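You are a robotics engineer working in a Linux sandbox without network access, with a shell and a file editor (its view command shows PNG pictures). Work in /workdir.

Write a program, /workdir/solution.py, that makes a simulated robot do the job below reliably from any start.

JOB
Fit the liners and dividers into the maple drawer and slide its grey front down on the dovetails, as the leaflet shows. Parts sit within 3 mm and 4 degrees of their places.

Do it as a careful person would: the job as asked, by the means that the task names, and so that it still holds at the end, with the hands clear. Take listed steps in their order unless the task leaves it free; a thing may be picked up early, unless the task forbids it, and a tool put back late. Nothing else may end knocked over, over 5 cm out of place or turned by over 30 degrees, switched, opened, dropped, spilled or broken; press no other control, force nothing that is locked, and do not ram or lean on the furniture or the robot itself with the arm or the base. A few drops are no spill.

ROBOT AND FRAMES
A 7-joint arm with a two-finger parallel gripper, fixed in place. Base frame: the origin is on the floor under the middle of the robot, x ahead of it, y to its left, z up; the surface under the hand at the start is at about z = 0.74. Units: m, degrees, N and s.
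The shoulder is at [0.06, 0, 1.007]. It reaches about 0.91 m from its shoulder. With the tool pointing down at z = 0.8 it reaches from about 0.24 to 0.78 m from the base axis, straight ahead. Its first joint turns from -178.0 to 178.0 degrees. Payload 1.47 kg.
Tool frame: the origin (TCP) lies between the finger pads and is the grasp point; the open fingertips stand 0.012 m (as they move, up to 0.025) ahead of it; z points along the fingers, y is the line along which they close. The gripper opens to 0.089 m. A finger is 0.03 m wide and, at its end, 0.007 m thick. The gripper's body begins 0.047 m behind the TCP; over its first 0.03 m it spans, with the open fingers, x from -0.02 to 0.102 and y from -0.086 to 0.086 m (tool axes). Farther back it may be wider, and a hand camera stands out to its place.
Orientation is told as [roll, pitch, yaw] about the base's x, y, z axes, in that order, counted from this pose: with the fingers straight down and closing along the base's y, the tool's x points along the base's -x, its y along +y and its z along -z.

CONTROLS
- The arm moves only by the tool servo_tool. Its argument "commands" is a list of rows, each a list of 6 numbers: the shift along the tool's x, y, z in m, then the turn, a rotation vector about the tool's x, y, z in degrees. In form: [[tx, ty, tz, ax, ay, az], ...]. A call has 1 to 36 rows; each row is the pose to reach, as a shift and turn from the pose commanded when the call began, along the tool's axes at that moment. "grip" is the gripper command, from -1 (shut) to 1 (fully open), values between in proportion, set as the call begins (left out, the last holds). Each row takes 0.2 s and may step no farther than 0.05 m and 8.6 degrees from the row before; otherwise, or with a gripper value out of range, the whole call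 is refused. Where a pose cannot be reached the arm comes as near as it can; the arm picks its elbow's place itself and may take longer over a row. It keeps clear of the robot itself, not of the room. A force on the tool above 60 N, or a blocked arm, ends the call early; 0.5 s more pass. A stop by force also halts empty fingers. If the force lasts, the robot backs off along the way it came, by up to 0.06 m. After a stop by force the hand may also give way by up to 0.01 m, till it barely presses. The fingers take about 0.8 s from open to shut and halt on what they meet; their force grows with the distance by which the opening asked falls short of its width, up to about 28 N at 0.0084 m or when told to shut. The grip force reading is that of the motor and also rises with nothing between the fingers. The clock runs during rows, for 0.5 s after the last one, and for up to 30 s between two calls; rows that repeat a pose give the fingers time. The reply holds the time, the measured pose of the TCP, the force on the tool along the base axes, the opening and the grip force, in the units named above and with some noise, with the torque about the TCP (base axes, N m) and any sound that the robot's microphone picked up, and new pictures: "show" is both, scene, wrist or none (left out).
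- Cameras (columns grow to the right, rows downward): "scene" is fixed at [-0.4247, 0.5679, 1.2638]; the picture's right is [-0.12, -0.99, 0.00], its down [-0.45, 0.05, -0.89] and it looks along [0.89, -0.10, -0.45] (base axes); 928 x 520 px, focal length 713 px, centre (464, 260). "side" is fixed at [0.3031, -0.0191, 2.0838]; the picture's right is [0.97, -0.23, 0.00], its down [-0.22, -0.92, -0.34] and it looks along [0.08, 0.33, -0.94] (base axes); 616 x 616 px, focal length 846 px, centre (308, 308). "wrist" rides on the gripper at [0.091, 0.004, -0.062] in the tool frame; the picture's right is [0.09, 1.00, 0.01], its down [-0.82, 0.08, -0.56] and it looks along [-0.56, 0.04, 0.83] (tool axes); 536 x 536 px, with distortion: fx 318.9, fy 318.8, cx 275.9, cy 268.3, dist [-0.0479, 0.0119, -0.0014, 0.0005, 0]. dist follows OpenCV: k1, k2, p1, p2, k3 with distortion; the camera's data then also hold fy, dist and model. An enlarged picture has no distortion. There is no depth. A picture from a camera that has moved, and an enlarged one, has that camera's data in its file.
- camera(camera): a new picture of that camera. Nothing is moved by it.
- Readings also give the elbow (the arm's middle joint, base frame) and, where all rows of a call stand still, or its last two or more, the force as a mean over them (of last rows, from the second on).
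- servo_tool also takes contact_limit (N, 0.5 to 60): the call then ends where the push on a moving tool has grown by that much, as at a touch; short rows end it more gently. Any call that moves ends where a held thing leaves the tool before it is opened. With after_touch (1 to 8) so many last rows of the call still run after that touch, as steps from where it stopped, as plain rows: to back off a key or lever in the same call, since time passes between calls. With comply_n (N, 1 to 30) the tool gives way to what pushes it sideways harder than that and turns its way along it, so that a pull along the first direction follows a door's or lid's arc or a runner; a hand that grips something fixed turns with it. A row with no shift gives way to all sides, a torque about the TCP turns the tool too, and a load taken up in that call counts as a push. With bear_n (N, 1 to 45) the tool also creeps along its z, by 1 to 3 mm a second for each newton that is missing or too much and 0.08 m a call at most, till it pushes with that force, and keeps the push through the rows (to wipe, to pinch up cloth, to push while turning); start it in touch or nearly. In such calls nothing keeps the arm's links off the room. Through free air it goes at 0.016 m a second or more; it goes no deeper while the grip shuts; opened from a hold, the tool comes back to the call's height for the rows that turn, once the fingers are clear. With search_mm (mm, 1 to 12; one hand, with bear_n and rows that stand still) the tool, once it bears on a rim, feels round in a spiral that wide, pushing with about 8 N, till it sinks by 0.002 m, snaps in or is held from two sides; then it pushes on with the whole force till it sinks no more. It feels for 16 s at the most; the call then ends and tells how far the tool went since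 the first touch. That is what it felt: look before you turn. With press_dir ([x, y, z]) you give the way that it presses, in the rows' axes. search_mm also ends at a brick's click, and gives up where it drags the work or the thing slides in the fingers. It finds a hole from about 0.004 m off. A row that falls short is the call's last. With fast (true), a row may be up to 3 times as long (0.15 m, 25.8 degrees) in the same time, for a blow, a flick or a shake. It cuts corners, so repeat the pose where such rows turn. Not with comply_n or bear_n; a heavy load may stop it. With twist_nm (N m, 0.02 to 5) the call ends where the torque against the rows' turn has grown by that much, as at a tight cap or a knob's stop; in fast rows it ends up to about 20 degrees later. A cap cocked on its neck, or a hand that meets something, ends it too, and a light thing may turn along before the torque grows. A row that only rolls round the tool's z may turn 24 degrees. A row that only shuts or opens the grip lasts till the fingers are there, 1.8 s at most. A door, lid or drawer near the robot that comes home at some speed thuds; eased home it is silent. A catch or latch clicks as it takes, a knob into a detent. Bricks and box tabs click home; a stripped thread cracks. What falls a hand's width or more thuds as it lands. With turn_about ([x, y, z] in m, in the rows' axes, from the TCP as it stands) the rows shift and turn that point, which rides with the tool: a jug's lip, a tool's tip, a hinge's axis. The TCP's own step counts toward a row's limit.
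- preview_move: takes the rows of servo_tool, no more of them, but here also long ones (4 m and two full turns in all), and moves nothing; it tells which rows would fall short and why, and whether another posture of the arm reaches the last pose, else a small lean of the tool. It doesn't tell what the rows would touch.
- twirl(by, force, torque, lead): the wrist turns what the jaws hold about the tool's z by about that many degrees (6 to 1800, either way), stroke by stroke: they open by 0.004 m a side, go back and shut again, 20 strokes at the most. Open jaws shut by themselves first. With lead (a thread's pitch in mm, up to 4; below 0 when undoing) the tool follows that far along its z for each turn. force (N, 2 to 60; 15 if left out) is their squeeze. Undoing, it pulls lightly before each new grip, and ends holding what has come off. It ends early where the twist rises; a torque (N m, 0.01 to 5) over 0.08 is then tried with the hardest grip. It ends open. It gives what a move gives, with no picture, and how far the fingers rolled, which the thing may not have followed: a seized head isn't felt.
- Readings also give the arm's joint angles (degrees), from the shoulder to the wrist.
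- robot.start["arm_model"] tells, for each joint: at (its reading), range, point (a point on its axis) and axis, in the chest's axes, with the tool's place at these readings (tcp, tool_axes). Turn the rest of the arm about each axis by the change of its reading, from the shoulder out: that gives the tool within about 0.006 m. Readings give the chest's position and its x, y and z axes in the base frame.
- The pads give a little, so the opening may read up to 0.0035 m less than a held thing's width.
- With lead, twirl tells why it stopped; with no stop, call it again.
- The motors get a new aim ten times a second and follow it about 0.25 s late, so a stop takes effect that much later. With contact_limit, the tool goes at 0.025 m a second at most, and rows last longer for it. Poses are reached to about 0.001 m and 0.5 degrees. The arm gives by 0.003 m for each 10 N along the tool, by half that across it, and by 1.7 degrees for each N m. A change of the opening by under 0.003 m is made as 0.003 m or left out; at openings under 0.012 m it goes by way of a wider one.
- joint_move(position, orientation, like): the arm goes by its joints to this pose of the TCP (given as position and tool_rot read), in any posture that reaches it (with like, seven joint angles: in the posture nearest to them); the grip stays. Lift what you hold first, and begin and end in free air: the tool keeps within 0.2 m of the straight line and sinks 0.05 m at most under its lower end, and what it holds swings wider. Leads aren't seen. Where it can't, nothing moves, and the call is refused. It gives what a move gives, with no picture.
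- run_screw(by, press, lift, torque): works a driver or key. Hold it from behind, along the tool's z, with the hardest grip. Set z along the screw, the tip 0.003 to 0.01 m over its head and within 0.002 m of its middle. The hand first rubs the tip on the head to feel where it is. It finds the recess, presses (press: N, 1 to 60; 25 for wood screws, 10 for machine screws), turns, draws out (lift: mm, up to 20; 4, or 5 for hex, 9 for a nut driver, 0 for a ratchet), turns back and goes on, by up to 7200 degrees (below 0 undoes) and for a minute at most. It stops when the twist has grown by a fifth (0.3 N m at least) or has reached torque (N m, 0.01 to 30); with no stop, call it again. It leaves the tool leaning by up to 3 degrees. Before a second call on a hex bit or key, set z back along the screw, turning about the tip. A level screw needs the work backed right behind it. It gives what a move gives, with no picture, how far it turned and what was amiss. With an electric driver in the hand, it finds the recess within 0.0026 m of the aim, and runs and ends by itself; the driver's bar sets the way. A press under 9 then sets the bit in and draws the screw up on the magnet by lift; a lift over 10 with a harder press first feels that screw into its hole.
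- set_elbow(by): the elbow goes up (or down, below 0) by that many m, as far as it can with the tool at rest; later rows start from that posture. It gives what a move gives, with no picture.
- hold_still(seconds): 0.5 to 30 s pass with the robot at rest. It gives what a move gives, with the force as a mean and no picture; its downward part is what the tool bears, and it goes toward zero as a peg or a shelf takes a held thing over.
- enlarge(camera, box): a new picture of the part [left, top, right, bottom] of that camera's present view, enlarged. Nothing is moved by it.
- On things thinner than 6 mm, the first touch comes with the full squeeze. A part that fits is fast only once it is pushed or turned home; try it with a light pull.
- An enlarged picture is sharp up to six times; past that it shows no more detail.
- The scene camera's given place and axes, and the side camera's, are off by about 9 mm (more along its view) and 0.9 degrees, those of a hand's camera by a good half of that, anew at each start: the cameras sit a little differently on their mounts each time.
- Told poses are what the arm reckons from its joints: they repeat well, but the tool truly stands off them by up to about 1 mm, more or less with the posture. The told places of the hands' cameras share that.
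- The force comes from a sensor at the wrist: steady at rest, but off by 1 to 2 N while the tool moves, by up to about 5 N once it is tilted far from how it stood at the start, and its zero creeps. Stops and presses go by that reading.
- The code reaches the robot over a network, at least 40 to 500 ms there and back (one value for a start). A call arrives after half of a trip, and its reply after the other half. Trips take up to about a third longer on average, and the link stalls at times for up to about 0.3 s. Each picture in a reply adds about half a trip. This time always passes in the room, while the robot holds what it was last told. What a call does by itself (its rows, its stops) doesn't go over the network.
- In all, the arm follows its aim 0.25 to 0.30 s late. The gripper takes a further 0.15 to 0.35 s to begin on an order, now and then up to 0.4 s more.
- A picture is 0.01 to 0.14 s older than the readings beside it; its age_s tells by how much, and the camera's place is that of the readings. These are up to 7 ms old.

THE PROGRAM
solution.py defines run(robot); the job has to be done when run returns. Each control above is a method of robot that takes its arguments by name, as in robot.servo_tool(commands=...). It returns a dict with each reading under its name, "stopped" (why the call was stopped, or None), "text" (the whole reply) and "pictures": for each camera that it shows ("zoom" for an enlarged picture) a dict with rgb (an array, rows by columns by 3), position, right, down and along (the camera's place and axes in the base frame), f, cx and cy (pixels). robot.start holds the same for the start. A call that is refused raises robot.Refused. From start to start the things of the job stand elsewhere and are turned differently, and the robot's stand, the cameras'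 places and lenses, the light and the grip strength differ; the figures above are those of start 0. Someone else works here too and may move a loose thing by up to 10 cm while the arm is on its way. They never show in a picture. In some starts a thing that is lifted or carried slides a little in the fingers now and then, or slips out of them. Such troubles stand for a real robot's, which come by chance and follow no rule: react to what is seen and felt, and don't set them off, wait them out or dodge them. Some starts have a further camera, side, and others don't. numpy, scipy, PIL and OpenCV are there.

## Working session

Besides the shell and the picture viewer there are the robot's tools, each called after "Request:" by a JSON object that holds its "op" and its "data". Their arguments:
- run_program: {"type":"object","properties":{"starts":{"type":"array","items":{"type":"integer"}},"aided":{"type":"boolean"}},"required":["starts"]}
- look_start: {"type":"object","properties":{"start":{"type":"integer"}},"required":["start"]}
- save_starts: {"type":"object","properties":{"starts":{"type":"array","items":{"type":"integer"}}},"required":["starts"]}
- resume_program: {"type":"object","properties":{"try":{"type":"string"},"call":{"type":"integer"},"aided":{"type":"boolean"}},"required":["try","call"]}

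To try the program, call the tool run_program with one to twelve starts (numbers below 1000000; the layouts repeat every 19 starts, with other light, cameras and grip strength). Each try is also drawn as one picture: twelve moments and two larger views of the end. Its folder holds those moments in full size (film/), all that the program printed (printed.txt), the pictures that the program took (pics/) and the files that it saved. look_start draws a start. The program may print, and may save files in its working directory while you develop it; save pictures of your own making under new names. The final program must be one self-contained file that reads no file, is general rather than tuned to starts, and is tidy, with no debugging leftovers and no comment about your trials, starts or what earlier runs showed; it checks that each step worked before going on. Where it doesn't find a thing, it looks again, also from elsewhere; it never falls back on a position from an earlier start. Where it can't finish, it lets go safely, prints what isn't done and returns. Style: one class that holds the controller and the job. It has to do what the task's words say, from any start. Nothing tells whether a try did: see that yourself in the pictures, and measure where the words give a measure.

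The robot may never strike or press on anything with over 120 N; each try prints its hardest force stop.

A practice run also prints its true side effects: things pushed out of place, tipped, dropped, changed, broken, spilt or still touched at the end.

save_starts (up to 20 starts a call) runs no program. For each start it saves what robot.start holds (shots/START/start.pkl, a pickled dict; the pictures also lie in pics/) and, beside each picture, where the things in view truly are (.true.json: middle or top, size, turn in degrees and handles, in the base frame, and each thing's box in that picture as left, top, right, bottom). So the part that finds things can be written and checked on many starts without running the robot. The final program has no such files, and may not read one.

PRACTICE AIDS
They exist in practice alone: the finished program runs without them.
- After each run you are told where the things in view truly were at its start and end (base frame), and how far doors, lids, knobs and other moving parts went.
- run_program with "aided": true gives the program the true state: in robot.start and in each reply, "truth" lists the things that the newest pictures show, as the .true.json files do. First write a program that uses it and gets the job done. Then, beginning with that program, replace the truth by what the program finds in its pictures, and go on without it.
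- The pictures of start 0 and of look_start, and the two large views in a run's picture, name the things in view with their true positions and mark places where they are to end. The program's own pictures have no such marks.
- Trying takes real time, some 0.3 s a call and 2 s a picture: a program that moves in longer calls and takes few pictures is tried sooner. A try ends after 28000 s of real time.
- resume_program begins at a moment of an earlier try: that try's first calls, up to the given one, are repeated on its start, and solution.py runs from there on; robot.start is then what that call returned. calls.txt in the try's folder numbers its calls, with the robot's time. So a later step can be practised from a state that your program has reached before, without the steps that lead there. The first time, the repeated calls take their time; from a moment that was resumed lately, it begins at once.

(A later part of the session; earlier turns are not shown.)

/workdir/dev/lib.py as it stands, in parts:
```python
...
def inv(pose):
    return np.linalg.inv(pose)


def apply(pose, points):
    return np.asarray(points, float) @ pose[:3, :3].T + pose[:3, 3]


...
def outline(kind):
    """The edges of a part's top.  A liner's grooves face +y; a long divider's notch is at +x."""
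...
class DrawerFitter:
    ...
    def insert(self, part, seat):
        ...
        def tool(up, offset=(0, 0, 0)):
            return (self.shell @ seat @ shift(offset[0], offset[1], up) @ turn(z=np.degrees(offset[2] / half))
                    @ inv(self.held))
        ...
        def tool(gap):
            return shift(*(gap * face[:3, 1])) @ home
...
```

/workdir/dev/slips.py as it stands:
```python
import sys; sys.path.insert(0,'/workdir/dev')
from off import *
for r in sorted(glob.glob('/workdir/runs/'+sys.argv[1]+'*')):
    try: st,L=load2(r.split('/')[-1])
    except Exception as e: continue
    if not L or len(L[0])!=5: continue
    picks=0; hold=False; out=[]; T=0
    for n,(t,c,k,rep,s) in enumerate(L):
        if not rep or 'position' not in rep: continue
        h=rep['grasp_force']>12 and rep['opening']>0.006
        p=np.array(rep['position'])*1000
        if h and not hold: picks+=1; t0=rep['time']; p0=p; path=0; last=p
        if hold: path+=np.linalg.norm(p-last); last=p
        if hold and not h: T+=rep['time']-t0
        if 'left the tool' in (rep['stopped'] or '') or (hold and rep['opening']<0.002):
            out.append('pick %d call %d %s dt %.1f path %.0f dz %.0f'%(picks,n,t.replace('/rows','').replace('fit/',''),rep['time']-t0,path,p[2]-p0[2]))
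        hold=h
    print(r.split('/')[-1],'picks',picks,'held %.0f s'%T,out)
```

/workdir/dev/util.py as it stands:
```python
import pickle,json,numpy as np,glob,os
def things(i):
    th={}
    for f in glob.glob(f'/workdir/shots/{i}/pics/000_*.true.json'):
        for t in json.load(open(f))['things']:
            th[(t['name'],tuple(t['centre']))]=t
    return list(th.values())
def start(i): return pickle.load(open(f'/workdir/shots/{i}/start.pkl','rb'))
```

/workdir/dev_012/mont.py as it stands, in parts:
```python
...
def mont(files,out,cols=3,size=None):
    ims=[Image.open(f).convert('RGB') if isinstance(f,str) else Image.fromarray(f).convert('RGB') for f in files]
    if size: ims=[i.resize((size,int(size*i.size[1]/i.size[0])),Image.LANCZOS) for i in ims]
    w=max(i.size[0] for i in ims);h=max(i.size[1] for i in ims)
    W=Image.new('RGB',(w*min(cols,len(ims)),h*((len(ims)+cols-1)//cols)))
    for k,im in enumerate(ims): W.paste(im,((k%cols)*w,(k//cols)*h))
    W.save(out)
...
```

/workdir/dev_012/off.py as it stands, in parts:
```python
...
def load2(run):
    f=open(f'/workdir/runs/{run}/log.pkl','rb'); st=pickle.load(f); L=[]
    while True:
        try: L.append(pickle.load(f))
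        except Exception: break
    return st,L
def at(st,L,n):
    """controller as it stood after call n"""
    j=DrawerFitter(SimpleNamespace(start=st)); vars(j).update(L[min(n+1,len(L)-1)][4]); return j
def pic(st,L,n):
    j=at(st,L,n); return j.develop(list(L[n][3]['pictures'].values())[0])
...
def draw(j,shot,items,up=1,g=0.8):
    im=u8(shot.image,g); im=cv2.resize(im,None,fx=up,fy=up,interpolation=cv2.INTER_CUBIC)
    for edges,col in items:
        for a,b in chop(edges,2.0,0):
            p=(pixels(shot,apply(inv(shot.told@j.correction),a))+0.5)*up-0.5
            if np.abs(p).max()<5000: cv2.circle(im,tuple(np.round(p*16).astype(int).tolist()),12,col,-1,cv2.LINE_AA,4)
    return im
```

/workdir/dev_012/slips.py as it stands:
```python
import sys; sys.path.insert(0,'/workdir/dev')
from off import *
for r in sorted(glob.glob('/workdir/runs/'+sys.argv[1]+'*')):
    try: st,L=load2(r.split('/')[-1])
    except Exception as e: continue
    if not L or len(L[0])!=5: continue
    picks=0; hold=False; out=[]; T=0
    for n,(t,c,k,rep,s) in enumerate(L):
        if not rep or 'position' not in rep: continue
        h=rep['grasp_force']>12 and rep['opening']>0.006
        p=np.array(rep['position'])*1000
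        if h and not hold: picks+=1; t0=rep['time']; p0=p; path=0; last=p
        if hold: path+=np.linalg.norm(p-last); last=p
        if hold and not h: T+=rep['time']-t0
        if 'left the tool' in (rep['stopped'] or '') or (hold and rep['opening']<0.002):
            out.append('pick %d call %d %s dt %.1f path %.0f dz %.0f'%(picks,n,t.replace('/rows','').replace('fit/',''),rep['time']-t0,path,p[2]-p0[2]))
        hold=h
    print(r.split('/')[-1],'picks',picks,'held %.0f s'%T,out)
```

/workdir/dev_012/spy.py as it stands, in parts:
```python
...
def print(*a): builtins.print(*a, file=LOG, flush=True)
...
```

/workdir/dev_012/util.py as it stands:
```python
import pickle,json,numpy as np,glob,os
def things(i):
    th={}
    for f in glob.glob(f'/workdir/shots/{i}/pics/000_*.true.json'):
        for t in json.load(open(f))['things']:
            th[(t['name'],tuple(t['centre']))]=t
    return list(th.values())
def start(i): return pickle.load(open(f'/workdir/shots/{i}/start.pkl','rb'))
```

Request:
{"op": "run_program", "data": {"starts": [20,21,22,23,24,25,28,29,31,32,33,34], "aided": true}}

```text
start 20: the program ran to its end; ended at 963 s after 491 calls; force stops 0; side effects: none; picture: runs/013_start20/film.png
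truly, at the start (base frame, m): open drawer shell middle [0.387, 0.347, 0.764], turned -61.0 degrees; grey drawer front middle [0.184, 0.631, 0.789], turned -143.0 degrees; side liner middle [0.286, 0.497, 0.763], turned 37.0 degrees; end liner middle [0.241, 0.556, 0.763], turned 37.0 degrees; side liner middle [0.263, 0.527, 0.763], turned 37.0 degrees; end liner middle [0.219, 0.586, 0.763], turned 37.0 degrees; long divider middle [0.578, 0.112, 0.763], turned 37.0 degrees; long divider middle [0.533, 0.171, 0.763], turned 37.0 degrees; long divider middle [0.556, 0.141, 0.763], turned 37.0 degrees; cross divider middle [0.511, 0.2, 0.763], turned 37.0 degrees; short divider middle [0.512, 0.004, 0.763], turned 37.0 degrees; short divider middle [0.575, 0.051, 0.763], turned 37.0 degrees; short divider middle [0.638, 0.099, 0.763], turned 37.0 degrees; short divider middle [0.7, 0.146, 0.763], turned 37.0 degrees; black lead middle [0.622, -0.104, 0.737]; black lead plug middle [0.656, -0.046, 0.74], turned -84.0 degrees
truly, at the end (base frame, m): open drawer shell middle [0.388, 0.347, 0.764], turned -61.0 degrees; grey drawer front middle [0.272, 0.283, 0.783], turned -61.0 degrees; side liner middle [0.445, 0.254, 0.767], turned 29.0 degrees; end liner middle [0.305, 0.302, 0.767], turned -61.0 degrees; side liner middle [0.34, 0.445, 0.767], turned -151.0 degrees; end liner middle [0.479, 0.397, 0.767], turned 119.0 degrees; long divider middle [0.419, 0.302, 0.767], turned 29.0 degrees; long divider middle [0.366, 0.398, 0.767], turned 29.0 degrees; long divider middle [0.392, 0.35, 0.767], turned 29.0 degrees; cross divider middle [0.434, 0.373, 0.767], turned 119.0 degrees; short divider middle [0.39, 0.255, 0.767], turned 119.0 degrees; short divider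 middle [0.405, 0.326, 0.767], turned 118.0 degrees; short divider middle [0.337, 0.351, 0.767], turned 119.0 degrees; short divider middle [0.353, 0.422, 0.767], turned 119.0 degrees; drawer leaflet middle [0.6, 0.517, 0.867], turned -59.0 degrees

start 21: the program ran to its end; ended at 979 s after 465 calls; force stops 0; side effects: none; picture: runs/013_start21/film.png
truly, at the start (base frame, m): open drawer shell middle [0.36, 0.17, 0.763], turned 17.0 degrees; grey drawer front middle [0.326, 0.522, 0.788], turned -168.0 degrees; side liner middle [0.361, 0.354, 0.762], turned 12.0 degrees; end liner middle [0.345, 0.428, 0.762], turned 12.0 degrees; side liner middle [0.338, 0.465, 0.762], turned 12.0 degrees; end liner middle [0.353, 0.391, 0.762], turned 12.0 degrees; long divider middle [0.436, -0.008, 0.762], turned 12.0 degrees; long divider middle [0.444, -0.045, 0.762], turned 12.0 degrees; long divider middle [0.452, -0.082, 0.762], turned 12.0 degrees; cross divider middle [0.459, -0.118, 0.762], turned 12.0 degrees; short divider middle [0.352, -0.189, 0.762], turned 12.0 degrees; short divider middle [0.43, -0.173, 0.762], turned 12.0 degrees; short divider middle [0.508, -0.156, 0.762], turned 12.0 degrees; short divider middle [0.587, -0.14, 0.762], turned 12.0 degrees
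truly, at the end (base frame, m): open drawer shell middle [0.363, 0.168, 0.763], turned 16.0 degrees; grey drawer front middle [0.326, 0.522, 0.788], turned -168.0 degrees; side liner middle [0.255, 0.141, 0.766], turned -74.0 degrees; end liner middle [0.334, 0.269, 0.766], turned -164.0 degrees; side liner middle [0.469, 0.204, 0.766], turned 106.0 degrees; end liner middle [0.39, 0.076, 0.766], turned 16.0 degrees; long divider middle [0.415, 0.188, 0.766], turned 106.0 degrees; long divider middle [0.362, 0.172, 0.766], turned 106.0 degrees; long divider middle [0.309, 0.156, 0.766], turned 106.0 degrees; cross divider middle [0.349, 0.219, 0.766], turned 16.0 degrees; short divider middle [0.352, -0.189, 0.762], turned 12.0 degrees; short divider middle [0.428, -0.173, 0.762], turned 12.0 degrees; short divider middle [0.479, -0.163, 0.762], turned 11.0 degrees; short divider middle [0.282, 0.149, 0.766], turned -164.0 degrees; black lead plug middle [0.552, -0.266, 0.739], turned -87.0 degrees; black lead middle [0.418, -0.306, 0.735]

start 22: the program ran to its end; ended at 357 s after 210 calls; force stops 0; side effects: w side liner1 is still touched; picture: runs/013_start22/film.png
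truly, at the start (base frame, m): open drawer shell middle [0.411, 0.283, 0.767], turned 99.0 degrees; grey drawer front middle [0.36, 0.619, 0.792], turned -165.0 degrees; side liner middle [0.376, 0.562, 0.766], turned 15.0 degrees; end liner middle [0.53, -0.015, 0.766], turned -165.0 degrees; side liner middle [0.386, 0.525, 0.766], turned -165.0 degrees; end liner middle [0.5, 0.096, 0.766], turned -165.0 degrees; long divider middle [0.405, 0.451, 0.766], turned -165.0 degrees; long divider middle [0.395, 0.488, 0.766], turned -165.0 degrees; long divider middle [0.51, 0.059, 0.766], turned 15.0 degrees; cross divider middle [0.52, 0.022, 0.766], turned -165.0 degrees; short divider middle [0.425, -0.093, 0.766], turned 15.0 degrees; short divider middle [0.503, -0.072, 0.766], turned 15.0 degrees; short divider middle [0.582, -0.051, 0.766], turned 15.0 degrees; short divider middle [0.656, -0.031, 0.766], turned 17.0 degrees; black lead middle [0.478, -0.207, 0.738]; black lead plug middle [0.592, -0.21, 0.742], turned -104.0 degrees
truly, at the end (base frame, m): open drawer shell middle [0.412, 0.278, 0.767], turned 99.0 degrees; grey drawer front middle [0.36, 0.619, 0.792], turned -165.0 degrees; side liner middle [0.376, 0.562, 0.766], turned 15.0 degrees; end liner middle [0.53, -0.015, 0.766], turned -165.0 degrees; side liner middle [0.421, 0.187, 0.795], turned 9.0 degrees; end liner middle [0.5, 0.096, 0.766], turned -165.0 degrees; long divider middle [0.405, 0.451, 0.766], turned -165.0 degrees; long divider middle [0.395, 0.488, 0.766], turned -165.0 degrees; long divider middle [0.51, 0.059, 0.766], turned 15.0 degrees; cross divider middle [0.52, 0.022, 0.766], turned -165.0 degrees; short divider middle [0.425, -0.093, 0.766], turned 15.0 degrees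; short divider middle [0.503, -0.072, 0.766], turned 15.0 degrees; short divider middle [0.582, -0.051, 0.766], turned 15.0 degrees; short divider middle [0.656, -0.031, 0.766], turned 17.0 degrees; drawer leaflet middle [0.703, 0.412, 0.868], turned -76.0 degrees; black lead middle [0.478, -0.207, 0.738]

start 23: the program ran to its end; ended at 1235 s after 594 calls; force stops 0; side effects: none; picture: runs/013_start23/film.png
truly, at the start (base frame, m): open drawer shell middle [0.357, 0.48, 0.774], turned -29.0 degrees; grey drawer front middle [0.081, 0.7, 0.8], turned -123.0 degrees; side liner middle [0.222, 0.598, 0.773], turned 56.0 degrees; end liner middle [0.158, 0.641, 0.773], turned 56.0 degrees; side liner middle [0.19, 0.62, 0.773], turned 56.0 degrees; end liner middle [0.126, 0.662, 0.773], turned 56.0 degrees; long divider middle [0.528, 0.395, 0.773], turned 56.0 degrees; long divider middle [0.56, 0.374, 0.773], turned 56.0 degrees; long divider middle [0.592, 0.353, 0.773], turned 56.0 degrees; cross divider middle [0.624, 0.331, 0.773], turned 56.0 degrees; short divider middle [0.596, 0.204, 0.773], turned 56.0 degrees; short divider middle [0.641, 0.272, 0.773], turned 56.0 degrees; short divider middle [0.686, 0.339, 0.773], turned 56.0 degrees; short divider middle [0.731, 0.407, 0.773], turned 56.0 degrees
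truly, at the end (base frame, m): open drawer shell middle [0.357, 0.48, 0.774], turned -29.0 degrees; grey drawer front middle [0.291, 0.36, 0.794], turned -29.0 degrees; side liner middle [0.458, 0.429, 0.777], turned 61.0 degrees; end liner middle [0.309, 0.395, 0.777], turned -29.0 degrees; side liner middle [0.26, 0.538, 0.777], turned -119.0 degrees; end liner middle [0.408, 0.573, 0.777], turned 151.0 degrees; long divider middle [0.309, 0.512, 0.777], turned 61.0 degrees; long divider middle [0.358, 0.484, 0.777], turned 61.0 degrees; long divider middle [0.408, 0.457, 0.777], turned 61.0 degrees; cross divider middle [0.383, 0.528, 0.777], turned -29.0 degrees; short divider middle [0.31, 0.454, 0.777], turned -29.0 degrees; short divider middle [0.285, 0.525, 0.777], turned 152.0 degrees; short divider middle [0.383, 0.471, 0.777], turned -28.0 degrees; short divider middle [0.409, 0.4, 0.777], turned -29.0 degrees; drawer leaflet middle [0.585, 0.682, 0.876], turned -30.0 degrees

start 24: the program ran to its end; ended at 633 s after 291 calls; force stops 0; side effects: none; picture: runs/013_start24/film.png
truly, at the start (base frame, m): open drawer shell middle [0.416, 0.03, 0.773], turned -84.0 degrees; grey drawer front middle [0.413, 0.393, 0.797], turned -172.0 degrees; side liner middle [0.436, 0.225, 0.772], turned 8.0 degrees; end liner middle [0.426, 0.299, 0.772], turned 8.0 degrees; side liner middle [0.431, 0.262, 0.772], turned 8.0 degrees; end liner middle [0.421, 0.336, 0.772], turned 8.0 degrees; long divider middle [0.485, -0.143, 0.772], turned 8.0 degrees; long divider middle [0.49, -0.18, 0.772], turned 8.0 degrees; long divider middle [0.495, -0.217, 0.772], turned 8.0 degrees; cross divider middle [0.5, -0.254, 0.772], turned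 8.0 degrees; short divider middle [0.389, -0.316, 0.772], turned 8.0 degrees; short divider middle [0.468, -0.305, 0.772], turned 8.0 degrees; short divider middle [0.546, -0.295, 0.772], turned 8.0 degrees; short divider middle [0.618, -0.285, 0.772], turned 7.0 degrees; black lead plug middle [0.558, -0.429, 0.749], turned -92.0 degrees; black lead middle [0.448, -0.469, 0.745]
truly, at the end (base frame, m): open drawer shell middle [0.415, 0.031, 0.773], turned -84.0 degrees; grey drawer front middle [0.413, 0.393, 0.797], turned -172.0 degrees; side liner middle [0.43, -0.078, 0.775], turned 6.0 degrees; end liner middle [0.321, 0.022, 0.775], turned -84.0 degrees; side liner middle [0.409, 0.141, 0.775], turned -174.0 degrees; end liner middle [0.519, 0.041, 0.775], turned 96.0 degrees; long divider middle [0.414, 0.086, 0.775], turned 5.0 degrees; long divider middle [0.466, -0.107, 0.766], turned 6.0 degrees; long divider middle [0.495, -0.217, 0.772], turned 8.0 degrees; cross divider middle [0.5, -0.254, 0.772], turned 8.0 degrees; short divider middle [0.389, -0.316, 0.772], turned 8.0 degrees; short divider middle [0.468, -0.305, 0.772], turned 8.0 degrees; short divider middle [0.546, -0.295, 0.772], turned 8.0 degrees; short divider middle [0.618, -0.285, 0.772], turned 7.0 degrees; drawer leaflet middle [0.704, 0.107, 0.875], turned -79.0 degrees; black lead plug middle [0.558, -0.429, 0.749], turned -92.0 degrees

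start 25: the program ran to its end; ended at 847 s after 434 calls; force stops 0; side effects: w cross is still touched; picture: runs/013_start25/film.png
truly, at the start (base frame, m): open drawer shell middle [0.412, -0.026, 0.771], turned 174.0 degrees; grey drawer front middle [0.504, 0.334, 0.796], turned 169.0 degrees; side liner middle [0.469, 0.161, 0.77], turned -11.0 degrees; end liner middle [0.492, 0.275, 0.77], turned -11.0 degrees; side liner middle [0.484, 0.237, 0.77], turned 169.0 degrees; end liner middle [0.374, -0.311, 0.77], turned -11.0 degrees; long divider middle [0.397, -0.197, 0.77], turned -11.0 degrees; long divider middle [0.389, -0.235, 0.77], turned -11.0 degrees; long divider middle [0.382, -0.273, 0.77], turned -11.0 degrees; cross divider middle [0.477, 0.199, 0.77], turned 169.0 degrees; short divider middle [0.244, -0.334, 0.77], turned -11.0 degrees; short divider middle [0.324, -0.35, 0.77], turned -11.0 degrees; short divider middle [0.405, -0.367, 0.77], turned -11.0 degrees; short divider middle [0.497, -0.385, 0.77], turned -13.0 degrees; drawer leaflet middle [0.679, -0.031, 0.872], turned -102.0 degrees
truly, at the end (base frame, m): open drawer shell middle [0.413, -0.028, 0.771], turned 174.0 degrees; grey drawer front middle [0.504, 0.334, 0.796], turned 169.0 degrees; side liner middle [0.526, -0.043, 0.773], turned 84.0 degrees; end liner middle [0.403, -0.135, 0.773], turned -6.0 degrees; side liner middle [0.299, -0.02, 0.774], turned -96.0 degrees; end liner middle [0.423, 0.071, 0.773], turned 174.0 degrees; long divider middle [0.356, -0.026, 0.773], turned -96.0 degrees; long divider middle [0.469, -0.037, 0.773], turned -96.0 degrees; long divider middle [0.413, -0.031, 0.773], turned -96.0 degrees; cross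 divider middle [0.407, -0.081, 0.797], turned 174.0 degrees; short divider middle [0.244, -0.334, 0.77], turned -11.0 degrees; short divider middle [0.324, -0.35, 0.77], turned -11.0 degrees; short divider middle [0.405, -0.367, 0.77], turned -11.0 degrees; short divider middle [0.497, -0.385, 0.77], turned -13.0 degrees; drawer leaflet middle [0.679, -0.031, 0.872], turned -102.0 degrees; black lead plug middle [0.325, -0.417, 0.745], turned -81.0 degrees

start 28: the program ran to its end; ended at 1283 s after 617 calls; force stops 0; side effects: none; picture: runs/013_start28/film.png
truly, at the start (base frame, m): open drawer shell middle [0.453, 0.035, 0.767], turned 87.0 degrees; grey drawer front middle [0.474, 0.384, 0.793], turned -180.0 degrees; side liner middle [0.474, 0.324, 0.766], turned 0.0 degrees; end liner middle [0.475, -0.157, 0.766], turned 0.0 degrees; side liner middle [0.474, 0.245, 0.766], turned 0.0 degrees; end liner middle [0.476, -0.276, 0.766], turned -180.0 degrees; long divider middle [0.474, 0.205, 0.766], turned 0.0 degrees; long divider middle [0.476, -0.197, 0.766], turned 0.0 degrees; long divider middle [0.474, 0.284, 0.766], turned 0.0 degrees; cross divider middle [0.476, -0.236, 0.766], turned -180.0 degrees; short divider middle [0.351, -0.325, 0.766], turned 0.0 degrees; short divider middle [0.435, -0.325, 0.766], turned 0.0 degrees; short divider middle [0.518, -0.325, 0.766], turned 0.0 degrees; short divider middle [0.602, -0.325, 0.766], turned 0.0 degrees; black lead plug middle [0.456, -0.44, 0.741], turned -61.0 degrees; drawer leaflet middle [0.734, -0.036, 0.868], turned -84.0 degrees
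truly, at the end (base frame, m): open drawer shell middle [0.455, 0.036, 0.767], turned 86.0 degrees; grey drawer front middle [0.597, 0.027, 0.787], turned 86.0 degrees; side liner middle [0.459, 0.152, 0.77], turned 176.0 degrees; end liner middle [0.556, 0.03, 0.77], turned 86.0 degrees; side liner middle [0.444, -0.08, 0.77], turned -3.0 degrees; end liner middle [0.346, 0.043, 0.77], turned -94.0 degrees; long divider middle [0.451, 0.036, 0.77], turned 176.0 degrees; long divider middle [0.455, 0.095, 0.77], turned 176.0 degrees; long divider middle [0.447, -0.022, 0.77], turned 176.0 degrees; cross divider middle [0.4, 0.04, 0.77], turned -94.0 degrees; short divider middle [0.508, 0.12, 0.77], turned 87.0 degrees; short divider middle [0.453, 0.066, 0.77], turned 86.0 degrees; short divider middle [0.5, 0.004, 0.77], turned 86.0 degrees; short divider middle [0.446, -0.051, 0.77], turned -93.0 degrees; drawer leaflet middle [0.734, -0.036, 0.868], turned -84.0 degrees

start 29: the program ran to its end; ended at 1003 s after 477 calls; force stops 0; side effects: none; picture: runs/013_start29/film.png
truly, at the start (base frame, m): open drawer shell middle [0.447, 0.253, 0.778], turned 98.0 degrees; grey drawer front middle [0.436, 0.597, 0.803], turned -167.0 degrees; side liner middle [0.476, 0.426, 0.777], turned 13.0 degrees; end liner middle [0.468, 0.464, 0.777], turned 13.0 degrees; side liner middle [0.56, 0.07, 0.777], turned -167.0 degrees; end liner middle [0.587, -0.043, 0.777], turned -167.0 degrees; long divider middle [0.459, 0.502, 0.777], turned -167.0 degrees; long divider middle [0.45, 0.539, 0.777], turned -167.0 degrees; long divider middle [0.578, -0.005, 0.777], turned 13.0 degrees; cross divider middle [0.569, 0.033, 0.777],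 turned 13.0 degrees; short divider middle [0.479, -0.118, 0.777], turned 13.0 degrees; short divider middle [0.555, -0.099, 0.777], turned 12.0 degrees; short divider middle [0.639, -0.08, 0.777], turned 13.0 degrees; short divider middle [0.719, -0.061, 0.777], turned 13.0 degrees; black lead middle [0.537, -0.205, 0.749]; black lead plug middle [0.652, -0.178, 0.753], turned -93.0 degrees
truly, at the end (base frame, m): open drawer shell middle [0.447, 0.252, 0.778], turned 98.0 degrees; grey drawer front middle [0.585, 0.271, 0.798], turned 98.0 degrees; side liner middle [0.458, 0.138, 0.781], turned 8.0 degrees; end liner middle [0.545, 0.266, 0.781], turned 98.0 degrees; side liner middle [0.427, 0.364, 0.781], turned -172.0 degrees; end liner middle [0.34, 0.237, 0.781], turned -82.0 degrees; long divider middle [0.451, 0.195, 0.781], turned -172.0 degrees; long divider middle [0.435, 0.308, 0.781], turned -172.0 degrees; long divider middle [0.443, 0.251, 0.781], turned -172.0 degrees; cross divider middle [0.393, 0.244, 0.781], turned 98.0 degrees; short divider middle [0.481, 0.343, 0.781], turned 98.0 degrees; short divider middle [0.44, 0.28, 0.781], turned 98.0 degrees; short divider middle [0.497, 0.231, 0.781], turned 98.0 degrees; short divider middle [0.454, 0.167, 0.781], turned 98.0 degrees; drawer leaflet middle [0.767, 0.308, 0.879], turned -76.0 degrees

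start 31: the program ran to its end; ended at 1101 s after 513 calls; force stops 0; side effects: none; picture: runs/013_start31/film.png
truly, at the start (base frame, m): open drawer shell middle [0.399, 0.118, 0.766], turned -77.0 degrees; grey drawer front middle [0.33, 0.482, 0.793], turned -166.0 degrees; side liner middle [0.374, 0.307, 0.765], turned 14.0 degrees; end liner middle [0.364, 0.346, 0.765], turned -166.0 degrees; side liner middle [0.355, 0.384, 0.765], turned -166.0 degrees; end liner middle [0.345, 0.423, 0.765], turned 14.0 degrees; long divider middle [0.463, -0.043, 0.765], turned 14.0 degrees; long divider middle [0.473, -0.081, 0.765], turned 14.0 degrees; long divider middle [0.482, -0.12, 0.765], turned 14.0 degrees; cross divider middle [0.492, -0.158, 0.765], turned 14.0 degrees; short divider middle [0.382, -0.238, 0.765], turned 14.0 degrees; short divider middle [0.464, -0.217, 0.765], turned 14.0 degrees; short divider middle [0.546, -0.196, 0.765], turned 14.0 degrees; short divider middle [0.628, -0.175, 0.765], turned 14.0 degrees; black lead middle [0.451, -0.383, 0.737]; black lead plug middle [0.533, -0.319, 0.74], turned -95.0 degrees
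truly, at the end (base frame, m): open drawer shell middle [0.399, 0.119, 0.766], turned -77.0 degrees; grey drawer front middle [0.26, 0.088, 0.787], turned -77.0 degrees; side liner middle [0.43, 0.005, 0.769], turned 13.0 degrees; end liner middle [0.3, 0.096, 0.769], turned -77.0 degrees; side liner middle [0.378, 0.235, 0.769], turned -167.0 degrees; end liner middle [0.508, 0.143, 0.769], turned 103.0 degrees; long divider middle [0.392, 0.177, 0.769], turned 13.0 degrees; long divider middle [0.405, 0.12, 0.769], turned 13.0 degrees; long divider middle [0.417, 0.063, 0.769], turned 13.0 degrees; cross divider middle [0.455, 0.132, 0.769], turned 103.0 degrees; short divider middle [0.374, 0.022, 0.769], turned -77.0 degrees; short divider middle [0.411, 0.092, 0.769], turned 103.0 degrees; short divider middle [0.348, 0.137, 0.769], turned -77.0 degrees; short divider middle [0.385, 0.207, 0.769], turned 103.0 degrees; drawer leaflet middle [0.69, 0.129, 0.867], turned -81.0 degrees

start 32: the program ran to its end; ended at 719 s after 328 calls; force stops 0; side effects: w long1 is still touched; picture: runs/013_start32/film.png
truly, at the start (base frame, m): open drawer shell middle [0.386, 0.232, 0.766], turned -143.0 degrees; grey drawer front middle [0.264, 0.55, 0.792], turned -149.0 degrees; side liner middle [0.576, 0.015, 0.765], turned -149.0 degrees; end liner middle [0.348, 0.395, 0.765], turned 31.0 degrees; side liner middle [0.536, 0.081, 0.765], turned 31.0 degrees; end liner middle [0.308, 0.461, 0.765], turned -149.0 degrees; long divider middle [0.328, 0.428, 0.765], turned 31.0 degrees; long divider middle [0.596, -0.018, 0.765], turned 31.0 degrees; long divider middle [0.556, 0.048, 0.765], turned -149.0 degrees; cross divider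 middle [0.285, 0.494, 0.765], turned -149.0 degrees; short divider middle [0.515, -0.123, 0.765], turned 31.0 degrees; short divider middle [0.586, -0.081, 0.765], turned 31.0 degrees; short divider middle [0.656, -0.038, 0.765], turned 31.0 degrees; short divider middle [0.727, 0.004, 0.765], turned 31.0 degrees; black lead plug middle [0.643, -0.189, 0.741], turned -13.0 degrees; black lead middle [0.63, -0.29, 0.738]
truly, at the end (base frame, m): open drawer shell middle [0.386, 0.231, 0.766], turned -143.0 degrees; grey drawer front middle [0.264, 0.55, 0.792], turned -149.0 degrees; side liner middle [0.48, 0.296, 0.769], turned 127.0 degrees; end liner middle [0.451, 0.145, 0.769], turned 37.0 degrees; side liner middle [0.298, 0.159, 0.769], turned -53.0 degrees; end liner middle [0.326, 0.31, 0.769], turned -143.0 degrees; long divider middle [0.435, 0.261, 0.769], turned -53.0 degrees; long divider middle [0.387, 0.227, 0.803], turned -54.0 degrees; long divider middle [0.556, 0.048, 0.765], turned -149.0 degrees; cross divider middle [0.285, 0.494, 0.765], turned -149.0 degrees; short divider middle [0.515, -0.123, 0.765], turned 31.0 degrees; short divider middle [0.586, -0.081, 0.765], turned 31.0 degrees; short divider middle [0.656, -0.038, 0.765], turned 31.0 degrees; short divider middle [0.727, 0.004, 0.765], turned 31.0 degrees; drawer leaflet middle [0.613, 0.411, 0.868], turned -55.0 degrees

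start 33: the program ran to its end; ended at 984 s after 459 calls; force stops 0; side effects: none; picture: runs/013_start33/film.png
truly, at the start (base frame, m): open drawer shell middle [0.488, 0.245, 0.765], turned -76.0 degrees; grey drawer front middle [0.423, 0.606, 0.789], turned -168.0 degrees; side liner middle [0.562, -0.032, 0.764], turned 12.0 degrees; end liner middle [0.459, 0.44, 0.764], turned 12.0 degrees; side liner middle [0.436, 0.55, 0.764], turned 12.0 degrees; end liner middle [0.554, 0.004, 0.764], turned 12.0 degrees; long divider middle [0.444, 0.513, 0.764], turned 12.0 degrees; long divider middle [0.546, 0.041, 0.764], turned 12.0 degrees; long divider middle [0.538, 0.077, 0.764], turned 12.0 degrees; cross divider middle [0.451, 0.477, 0.764], turned 12.0 degrees; short divider middle [0.456, -0.103, 0.764], turned 12.0 degrees; short divider middle [0.534, -0.086, 0.764], turned 12.0 degrees; short divider middle [0.611, -0.069, 0.764], turned 12.0 degrees; short divider middle [0.689, -0.052, 0.764], turned 12.0 degrees
truly, at the end (base frame, m): open drawer shell middle [0.488, 0.244, 0.765], turned -76.0 degrees; grey drawer front middle [0.358, 0.212, 0.784], turned -76.0 degrees; side liner middle [0.466, 0.352, 0.767], turned -166.0 degrees; end liner middle [0.589, 0.269, 0.767], turned 104.0 degrees; side liner middle [0.519, 0.138, 0.767], turned 14.0 degrees; end liner middle [0.395, 0.221, 0.767], turned -76.0 degrees; long divider middle [0.506, 0.192, 0.767], turned 14.0 degrees; long divider middle [0.493, 0.246, 0.767], turned 14.0 degrees; long divider middle [0.48, 0.299, 0.767], turned 14.0 degrees; cross divider middle [0.54, 0.257, 0.767], turned 104.0 degrees; short divider middle [0.466, 0.154, 0.767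], turned 103.0 degrees; short divider middle [0.5, 0.219, 0.767], turned 104.0 degrees; short divider middle [0.439, 0.261, 0.767], turned 103.0 degrees; short divider middle [0.473, 0.326, 0.767], turned 104.0 degrees; drawer leaflet middle [0.752, 0.333, 0.867], turned -81.0 degrees; black lead plug middle [0.659, -0.16, 0.741], turned -42.0 degrees

start 34: the program ran to its end; ended at 1080 s after 498 calls; force stops 0; side effects: none; picture: runs/013_start34/film.png
truly, at the start (base frame, m): open drawer shell middle [0.439, 0.08, 0.777], turned -170.0 degrees; grey drawer front middle [0.382, 0.455, 0.803], turned -171.0 degrees; side liner middle [0.411, 0.279, 0.776], turned 9.0 degrees; end liner middle [0.398, 0.356, 0.776], turned 9.0 degrees; side liner middle [0.392, 0.395, 0.776], turned 9.0 degrees; end liner middle [0.404, 0.317, 0.776], turned 9.0 degrees; long divider middle [0.489, -0.196, 0.776], turned 9.0 degrees; long divider middle [0.476, -0.118, 0.776], turned 9.0 degrees; long divider middle [0.483, -0.157, 0.776], turned 9.0 degrees; cross divider middle [0.47, -0.079, 0.776], turned 9.0 degrees; short divider middle [0.374, -0.265, 0.776], turned 9.0 degrees; short divider middle [0.449, -0.253, 0.776], turned 9.0 degrees; short divider middle [0.539, -0.237, 0.776], turned 9.0 degrees; short divider middle [0.621, -0.224, 0.776], turned 9.0 degrees; drawer leaflet middle [0.687, 0.177, 0.879], turned -77.0 degrees
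truly, at the end (base frame, m): open drawer shell middle [0.44, 0.082, 0.777], turned -170.0 degrees; grey drawer front middle [0.415, 0.221, 0.798], turned -170.0 degrees; side liner middle [0.555, 0.097, 0.78], turned 100.0 degrees; end liner middle [0.423, 0.181, 0.78], turned -170.0 degrees; side liner middle [0.326, 0.058, 0.78], turned -80.0 degrees; end liner middle [0.459, -0.026, 0.78], turned 10.0 degrees; long divider middle [0.384, 0.068, 0.78], turned -80.0 degrees; long divider middle [0.499, 0.088, 0.78], turned -80.0 degrees; long divider middle [0.441, 0.078, 0.78], turned -80.0 degrees; cross divider middle [0.45, 0.027, 0.78], turned 10.0 degrees; short divider middle [0.347, 0.113, 0.78], turned -171.0 degrees; short divider middle [0.413, 0.073, 0.78], turned 11.0 degrees; short divider middle [0.462, 0.133, 0.78], turned 9.0 degrees; short divider middle [0.527, 0.093, 0.78], turned 10.0 degrees; drawer leaflet middle [0.687, 0.177, 0.879], turned -77.0 degrees
```

```bash
cd /workdir; for s in 21 22 24 25 32; do echo "#### $s"; grep -v '^     z' runs/013_start$s/log.txt | grep -v '^    [a-z~]' | tac | awk '{print} /^call.*real/{exit}' | tac | cut -c1-200; done; grep -h 'locate' runs/013*/log.txt | grep -v File | awk '{print $(NF-2), $(NF-1), $NF}' | sort -k2 -n | head -8;  grep -h ' locate' runs/013*/log.txt | grep -v File | awk '{print $(NF-2), $(NF-1), $NF}' | sort -k3 -n | head -5; python3 dev/slips.py 013
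```

```text
#### 21
call 419 t 903.6 real 1085
== short divider [ 0.12 -0.21  0.21] from [  55.01 -353.7     0.28    0.03]
 locate [ 1.03 -0.16 -1.93 -0.16] 0.54 0.54 0.95
 look [-0.    0.42  0.  ] 0.62
 shut 9.2 23.1 [ 0.07 -0.06  0.03  0.03 -0.02  0.  ] [ 0.   -0.42  0.  ]
 end -46.96048210086619 0.0 0.0 tool -0.03
 SLIPPED at it slipped out of the fingers 141.67213595540045 929.7
== short divider [ 0.12 -0.21  0.21] from [  56.04 -353.44   -1.65   -0.13]
 locate [19.27 -4.74  0.12 -2.98] -0.04 0.48 0.52
Traceback (most recent call last):
  File "solution.py", line 978, in run
  File "solution.py", line 923, in fit
  File "solution.py", line 824, in locate
RuntimeError: not found

call 440 t 937.6
RECORD 10 441 453 465 {'name': 'short divider', 'centre': [0.479, -0.163, 0.762], 'size': [0.051, 0.009, 0.047], 'yaw': 11.0, 'tilt': 0, 'foot_top_z': [0.738, 0.786]}
#### 22
call 43 t 75.4 real 208
== side liner [0. 0. 0.] from [  17.8   239.73    0.28 -179.92]
 locate [ 0.05  0.18 -0.    0.03] 0.72 0.72 1.0
 look [-0.   -0.76  0.  ] 0.97
 shut 9.700000000000001 21.2 [-0.28  0.14  0.48  0.02 -0.05  0.  ] [-0.    0.76  0.  ]
 end -47.86361754502984 -0.64 0.5 tool 0.14
 align [-0.26 -0.66  0.11] 1.0 9.700000000000001
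  try 0.38 -0.07 -0.06 up 49.6 at 0.75 True 9.700000000000001
  try -1.13 0.48 -0.06 up 34.3 at -0.36 True 9.700000000000001
  try -0.83 -0.18 -0.06 up 32.9 at -0.54 True 9.700000000000001
  try -0.26 0.91 0.04 up 33.7 at -0.60 True 9.700000000000001
  try -0.63 -0.76 0.04 up 34.0 at -0.59 True 9.700000000000001
  try -0.14 0.38 0.04 up 33.4 at -0.61 True 9.700000000000001
  try 0.34 0.76 0.14 up 33.1 at -0.52 True 9.700000000000001
  try 0.21 -0.70 0.04 up 29.7 at -1.08 True 9.700000000000001
  try 1.04 0.75 0.14 up 31.9 at -0.65 True 9.700000000000001
  try 0.57 -1.00 0.14 up 29.3 at -0.70 True 9.700000000000001
  try -0.53 1.89 -0.26 up 29.9 at -0.64 True 9.700000000000001
  try 1.44 1.48 -0.26 up 29.8 at -0.75 True 9.700000000000001
  try 1.16 -0.82 -0.26 up 30.2 at -0.63 True 9.700000000000001
  try 1.53 0.56 0.14 up 25.5 at -0.92 True 9.700000000000001
it(*step)
  File "solution.py", line 929, in fit
  File "solution.py", line 899, in insert
RuntimeError: blocked

call 210 t 356.8
#### 24
call 251 t 558.5 real 662
== long divider [ 0.07 -0.15 -0.11] from [  17.54 -218.09    0.04    0.02]
 locate [-0.2   0.17 -1.26 -0.04] 0.64 0.64 0.99
 look [-0.    0.09 -0.  ] 0.74
 shut 9.2 27.9 [-0.03 -0.1   0.35  0.06 -0.09  0.01] [ 0.   -0.09  0.  ]
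 end -46.373246783742644 -0.64 0.67 tool -0.17
ing(self.overhead(pose)):
           ~~~~~~~~~~^^^^^^^^^^^^^^^^^^^^^
  File "solution.py", line 289, in swing
  File "solution.py", line 267, in check_hold
RuntimeError: it slipped out of the fingers

call 266 t 589.3
RECORD 5 267 279 291 {'name': 'long divider', 'centre': [0.466, -0.107, 0.766], 'size': [0.194, 0.009, 0.046], 'yaw': 6.0, 'tilt': 25, 'foot_top_z': [0.742, 0.789]}
#### 25
call 285 t 632.0 real 752
== cross divider [ 0.12 -0.33 -0.15] from [ -4.6  238.3   -0.11  -0.27]
 locate [ 0.76 -0.06  1.17 -0.04] 0.65 0.65 0.94
 look [0.   0.09 0.  ] 0.79
 shut 9.5 27.9 [-0.09 -0.28  0.59  0.   -0.09  0.01] [ 0.   -0.09  0.  ]
 end 0 -0.87 0.67 tool 0.12
 align [ 0.33 -0.39 -0.05] 0.99 9.5
  try 0.76 -0.20 -0.09 up 45.9 at 0.93 True 9.5
  try -0.77 0.13 0.11 up 28.7 at -0.70 True 9.5
  try 0.10 0.37 0.21 up 28.8 at -0.60 True 9.5
  try -0.96 -0.29 0.11 up 31.2 at -0.54 True 9.5
  try -0.42 0.67 0.11 up 28.6 at -0.41 True 9.5
  try 0.08 0.72 0.11 up 28.0 at -0.42 True 9.5
  try 0.27 -0.42 0.21 up 29.0 at -0.35 True 9.5
  try 0.32 0.30 0.01 up 28.5 at -0.64 True 9.5
  try 1.30 0.54 0.11 up 27.9 at -0.35 True 9.5
  try -1.00 -0.54 0.01 up 27.3 at -0.55 True 9.5
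  try -1.74 0.80 0.01 up 28.2 at -0.36 True 9.5
  try -0.95 1.18 -0.19 up 26.4 at -0.73 True 9.5
  try -1.04 -1.20 0.11 up 27.7 at -0.57 True 9.5
  try -0.15 0.86 0.21 up 27.5 at -0.37 True 9.5
it(*step)
  File "solution.py", line 929, in fit
  File "solution.py", line 899, in insert
RuntimeError: blocked

call 434 t 846.9
#### 32
call 220 t 527.7 real 626
== long divider [ 0.05 -0.13  0.13] from [  23.96 -318.61    0.06   -0.35]
 locate [ 0.08 -0.09  0.08 -0.01] 0.63 0.63 0.98
 look [ 0.    0.09 -0.  ] 1.0
 shut 9.6 28.0 [-0.03  0.12  0.2  -0.02 -0.04 -0.01] [-0.   -0.09  0.  ]
 end -48.26389804279884 0.27 0.67 tool -0.53
 SLIPPED at it slipped out of the fingers 118.79498974992543 556.1
== long divider [ 0.05 -0.13  0.13] from [  24.04 -318.61    0.14   -0.36]
 locate [18.99 -0.45  0.21 -0.13] 0.28 0.62 0.99
 look [-0.    0.01 -0.  ] 0.98
 shut 9.6 27.9 [-0.01 -0.07  0.24  0.03 -0.05  0.01] [ 0.   -0.01  0.  ]
 end -48.26389804279884 0.17 0.67 tool -0.01
 align [ 0.11 -0.19  0.02] 1.0 9.6
  try -0.15 0.39 0.05 up 43.7 at 0.87 True 9.6
  try 0.05 -0.01 0.05 up 43.4 at 0.88 True 9.6
  try -0.98 -0.37 0.05 up 43.3 at 0.81 True 9.6
  try -0.58 0.83 0.05 up 43.0 at 0.76 True 9.6
  try -0.48 -0.83 -0.05 up 43.1 at 0.86 True 9.6
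  try -1.72 0.45 0.05 up 40.9 at 0.06 True 9.6
  try 0.26 1.90 0.15 up 42.9 at 0.95 True 9.6
  try -1.02 -0.45 0.05 up 41.0 at -0.01 True 9.6
  try 0.19 -0.95 -0.05 up 43.3 at 0.72 True 9.6
  try 0.89 -1.35 -0.05 up 43.3 at 0.18 True 9.6
  try -0.34 -1.17 -0.05 up 43.0 at 0.10 True 9.6
  try -1.62 -0.44 0.45 up 41.1 at -0.00 True 9.6
  try -0.63 2.07 0.45 up 41.0 at 0.50 True 9.6
  try -0.72 1.41 0.15 up 41.0 at -0.12 True 9.6
it(*step)
  File "solution.py", line 929, in fit
  File "solution.py", line 899, in insert
RuntimeError: blocked

call 328 t 718.5
-0.04 0.48 0.52
0.54 0.54 0.9
0.54 0.54 0.95
0.56 0.57 0.97
0.58 0.58 0.99
0.59 0.59 1.0
0.61 0.61 0.88
0.61 0.61 0.95
-0.04 0.48 0.52
0.63 0.63 0.85
0.61 0.61 0.88
0.54 0.54 0.9
0.56 0.58 0.9
013_start20 picks 13 held 504 s []
013_start21 picks 11 held 459 s ['pick 6 call 287 pick/rise/move dt 7.0 path 127 dz 127', 'pick 11 call 432 pick/rise/move dt 7.0 path 142 dz 142']
013_start22 picks 1 held 0 s []
013_start23 picks 14 held 678 s ['pick 5 call 232 pick/move dt 3.9 path 36 dz 36']
013_start24 picks 8 held 212 s ['pick 1 call 57 pick/rise/move dt 6.5 path 126 dz 126', 'pick 6 call 221 pick/rise/move dt 6.9 path 151 dz 151', 'pick 8 call 265 insert/travel/swing dt 8.4 path 309 dz 155']
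013_start25 picks 8 held 269 s []
013_start28 picks 13 held 743 s []
013_start29 picks 13 held 503 s []
013_start31 picks 13 held 576 s []
013_start32 picks 7 held 208 s ['pick 6 call 234 pick/rise/move dt 6.8 path 118 dz 118']
013_start33 picks 13 held 488 s []
013_start34 picks 13 held 550 s []awk: cmd. line:1: (FILENAME=- FNR=26) fatal: attempt to access field -1
```

```bash
cd /workdir; awk '/align/{p=1} p' runs/013_start22/log.txt | head -24 | cut -c1-150; echo; awk '/== cross/{p=1} p' runs/013_start25/log.txt | sed -n '7,40p' | cut -c1-150; python3 - <<'E'
import sys; sys.path.insert(0,'dev')
from off import *
ims=[]
for r in ('013_start22','013_start25','013_start32'):
    st,L=load2(r)
    for tag in ('pick','insert'):
        n=[n for n,l in enumerate(L) if l[0].endswith(tag+'/snap/rows')][-1]
        j=at(st,L,n); s=pic(st,L,n); p=j.current[0]; P=j.tool@j.held
        T=min(L[n][3]['truth'],key=lambda u:np.linalg.norm(np.array(u['centre'])*1000-apply(P,[0,0,-24])))
        print(r,tag,T['name'],apply(inv(P),np.array(T['centre'])*1000),T['tilt'],T['foot_top_z'])
        ims.append(draw(j,s,[(apply(P,outline(p.kind)*j.scale),(0,255,0))]))
    del L
mont(ims[::2]+ims[1::2],'/tmp/a.png',3)
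E
```

```text
 align [-0.26 -0.66  0.11] 1.0 9.700000000000001
     z 14.3 0 [-0.08 -0.1  -0.1 ] [-0.03  0.01 -0.02]
     z 5.3 4 [-0.3  -0.04 -0.6 ] [-0.01  0.04 -0.01]
     z 5.3 3 [-0.27  0.13 -0.79] [0.07 0.04 0.  ]
  try 0.38 -0.07 -0.06 up 49.6 at 0.75 True 9.700000000000001
     z 2.4 4 [0.29 0.06 0.2 ] [ 0.01 -0.05 -0.01]
     z 2.5 3 [0.15 0.02 0.06] [ 0.   -0.03 -0.01]
     z 2.5 2 [0.2  0.02 0.07] [-0.03 -0.04 -0.02]
     z 1.6 1 [-0.43 -0.01 -0.05] [ 0.03  0.02 -0.02]
     z 1.6 0 [-0.6   0.04  0.07] [ 0.   -0.02 -0.02]
     z 1.3 4 [-0.02  0.11  0.1 ] [ 0.01  0.01 -0.02]
     z 1.3 3 [-0.06  0.15  0.14] [ 0.   -0.01 -0.02]
     z 1.3 2 [-0.03  0.19  0.17] [ 0.    0.   -0.02]
     z 0.0 1 [-0.03  0.14  0.06] [ 0.01  0.   -0.01]
     z 38.5 4 [ 1.46 -0.27  1.8 ] [ 0.02 -0.19  0.05]
     z 38.6 3 [-0.18  0.18  0.  ] [-0.01 -0.12 -0.02]
     z 38.6 2 [ 0.18  0.04 -0.48] [ 0.   -0.15 -0.01]
     z 38.6 1 [ 0.34 -0.   -0.5 ] [-0.   -0.16 -0.02]
     z 38.2 0 [-0.07  0.22 -2.31] [ 0.01 -0.15 -0.02]
  try -1.13 0.48 -0.06 up 34.3 at -0.36 True 9.700000000000001
     z 38.8 4 [0.59 0.1  0.7 ] [ 0.04 -0.13 -0.04]
     z 38.8 3 [0.75 0.15 0.65] [-0.01 -0.13 -0.03]
     z 38.8 2 [ 0.4   0.24 -0.18] [ 0.   -0.13 -0.03]
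     z 38.4 1 [ 0.25  0.18 -1.73] [ 0.02 -0.17 -0.05]

 align [ 0.33 -0.39 -0.05] 0.99 9.5
     z 14.9 0 [-0.09 -0.   -0.18] [-0.01 -0.01 -0.  ]
     z 8.8 4 [ 0.23  0.17 -0.38] [ 0.    0.02 -0.02]
     z 8.8 3 [ 0.21  0.2  -0.33] [0.02 0.02 0.  ]
     z 8.8 2 [ 0.17  0.2  -0.3 ] [ 0.    0.01 -0.01]
     z 7.6 1 [ 0.38  0.1  -0.1 ] [-0.   -0.01 -0.01]
     z 7.6 0 [ 0.39  0.1  -0.06] [-0.   -0.01 -0.  ]
     z 5.1 4 [ 0.11 -0.02 -0.48] [-0.03  0.02  0.  ]
     z 5.1 3 [-0.1   0.2  -0.54] [0.   0.04 0.  ]
     z 5.1 2 [-0.1   0.17 -0.53] [0.   0.03 0.  ]
     z 4.7 1 [ 0.27  0.23 -2.  ] [0.02 0.15 0.  ]
  try 0.76 -0.20 -0.09 up 45.9 at 0.93 True 9.5
     z 5.6 4 [ 0.03  0.19 -0.08] [ 0.01 -0.03 -0.  ]
     z 5.8 3 [-0.09 -0.   -0.07] [-0.03 -0.02 -0.01]
     z 5.8 2 [-0.11 -0.01 -0.06] [-0.01 -0.03 -0.  ]
     z 4.4 1 [-0.17 -0.08 -0.2 ] [-0.01 -0.02  0.02]
     z 4.5 0 [-0.13 -0.13 -0.01] [-0.01  0.    0.02]
     z 1.8 4 [-0.38  0.13 -0.08] [ 0.    0.03 -0.01]
     z 1.8 3 [-0.45  0.2  -0.14] [ 0.    0.01 -0.01]
     z 1.8 2 [-0.5   0.22 -0.16] [-0.01  0.01  0.  ]
     z 0.2 1 [-0.84 -0.03 -0.33] [ 0.01 -0.   -0.03]
     z 0.3 0 [-1.15 -0.04 -0.22] [ 0.02 -0.02 -0.03]
     z 0.3 0 [-1.1   0.   -0.28] [-0.   -0.03 -0.02]
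     z 44.2 4 [-0.85 -0.53  0.02] [-0.   -0.03 -0.05]
     z 43.9 3 [-2.52 -0.98 -0.87] [ 0.02 -0.02 -0.1 ]
     z 43.9 2 [-2.53 -1.03 -0.84] [-0.   -0.04 -0.09]
     z 43.8 1 [-2.91 -1.19 -1.25] [ 0.01 -0.03 -0.09]
     z 42.3 0 [-2.66 -0.98 -0.84] [ 0.05 -0.08 -0.1 ]
     z 32.7 4 [-0.54 -0.46 -0.48] [ 0.   -0.18 -0.1 ]
     z 32.7 3 [-2.16 -1.22 -1.83] [ 0.02 -0.34 -0.04]
     z 32.6 2 [-2.41 -1.3  -1.62] [ 0.02 -0.38 -0.05]
     z 32.6 1 [-2.46 -1.25 -1.48] [ 0.02 -0.34 -0.06]
     z 32.5 0 [-1.17 -0.6  -3.33] [-0.04 -0.36 -0.07]
  try -0.77 0.13 0.11 up 28.7 at -0.70 True 9.5
013_start22 pick side liner [  0.25   0.82 -24.1 ] 0 [0.742, 0.79]
013_start22 insert side liner [  0.9    1.01 -28.15] 3 [0.814, 0.875]
013_start25 pick cross divider [  0.98  -0.47 -24.7 ] 0 [0.745, 0.794]
013_start25 insert cross divider [  0.84  -0.29 -30.6 ] 4 [0.81, 0.876]
013_start32 pick long divider [ -0.09   0.2  -24.94] 0 [0.741, 0.789]
013_start32 insert long divider [  0.41  -0.02 -33.66] 8 [0.797, 0.874]
```

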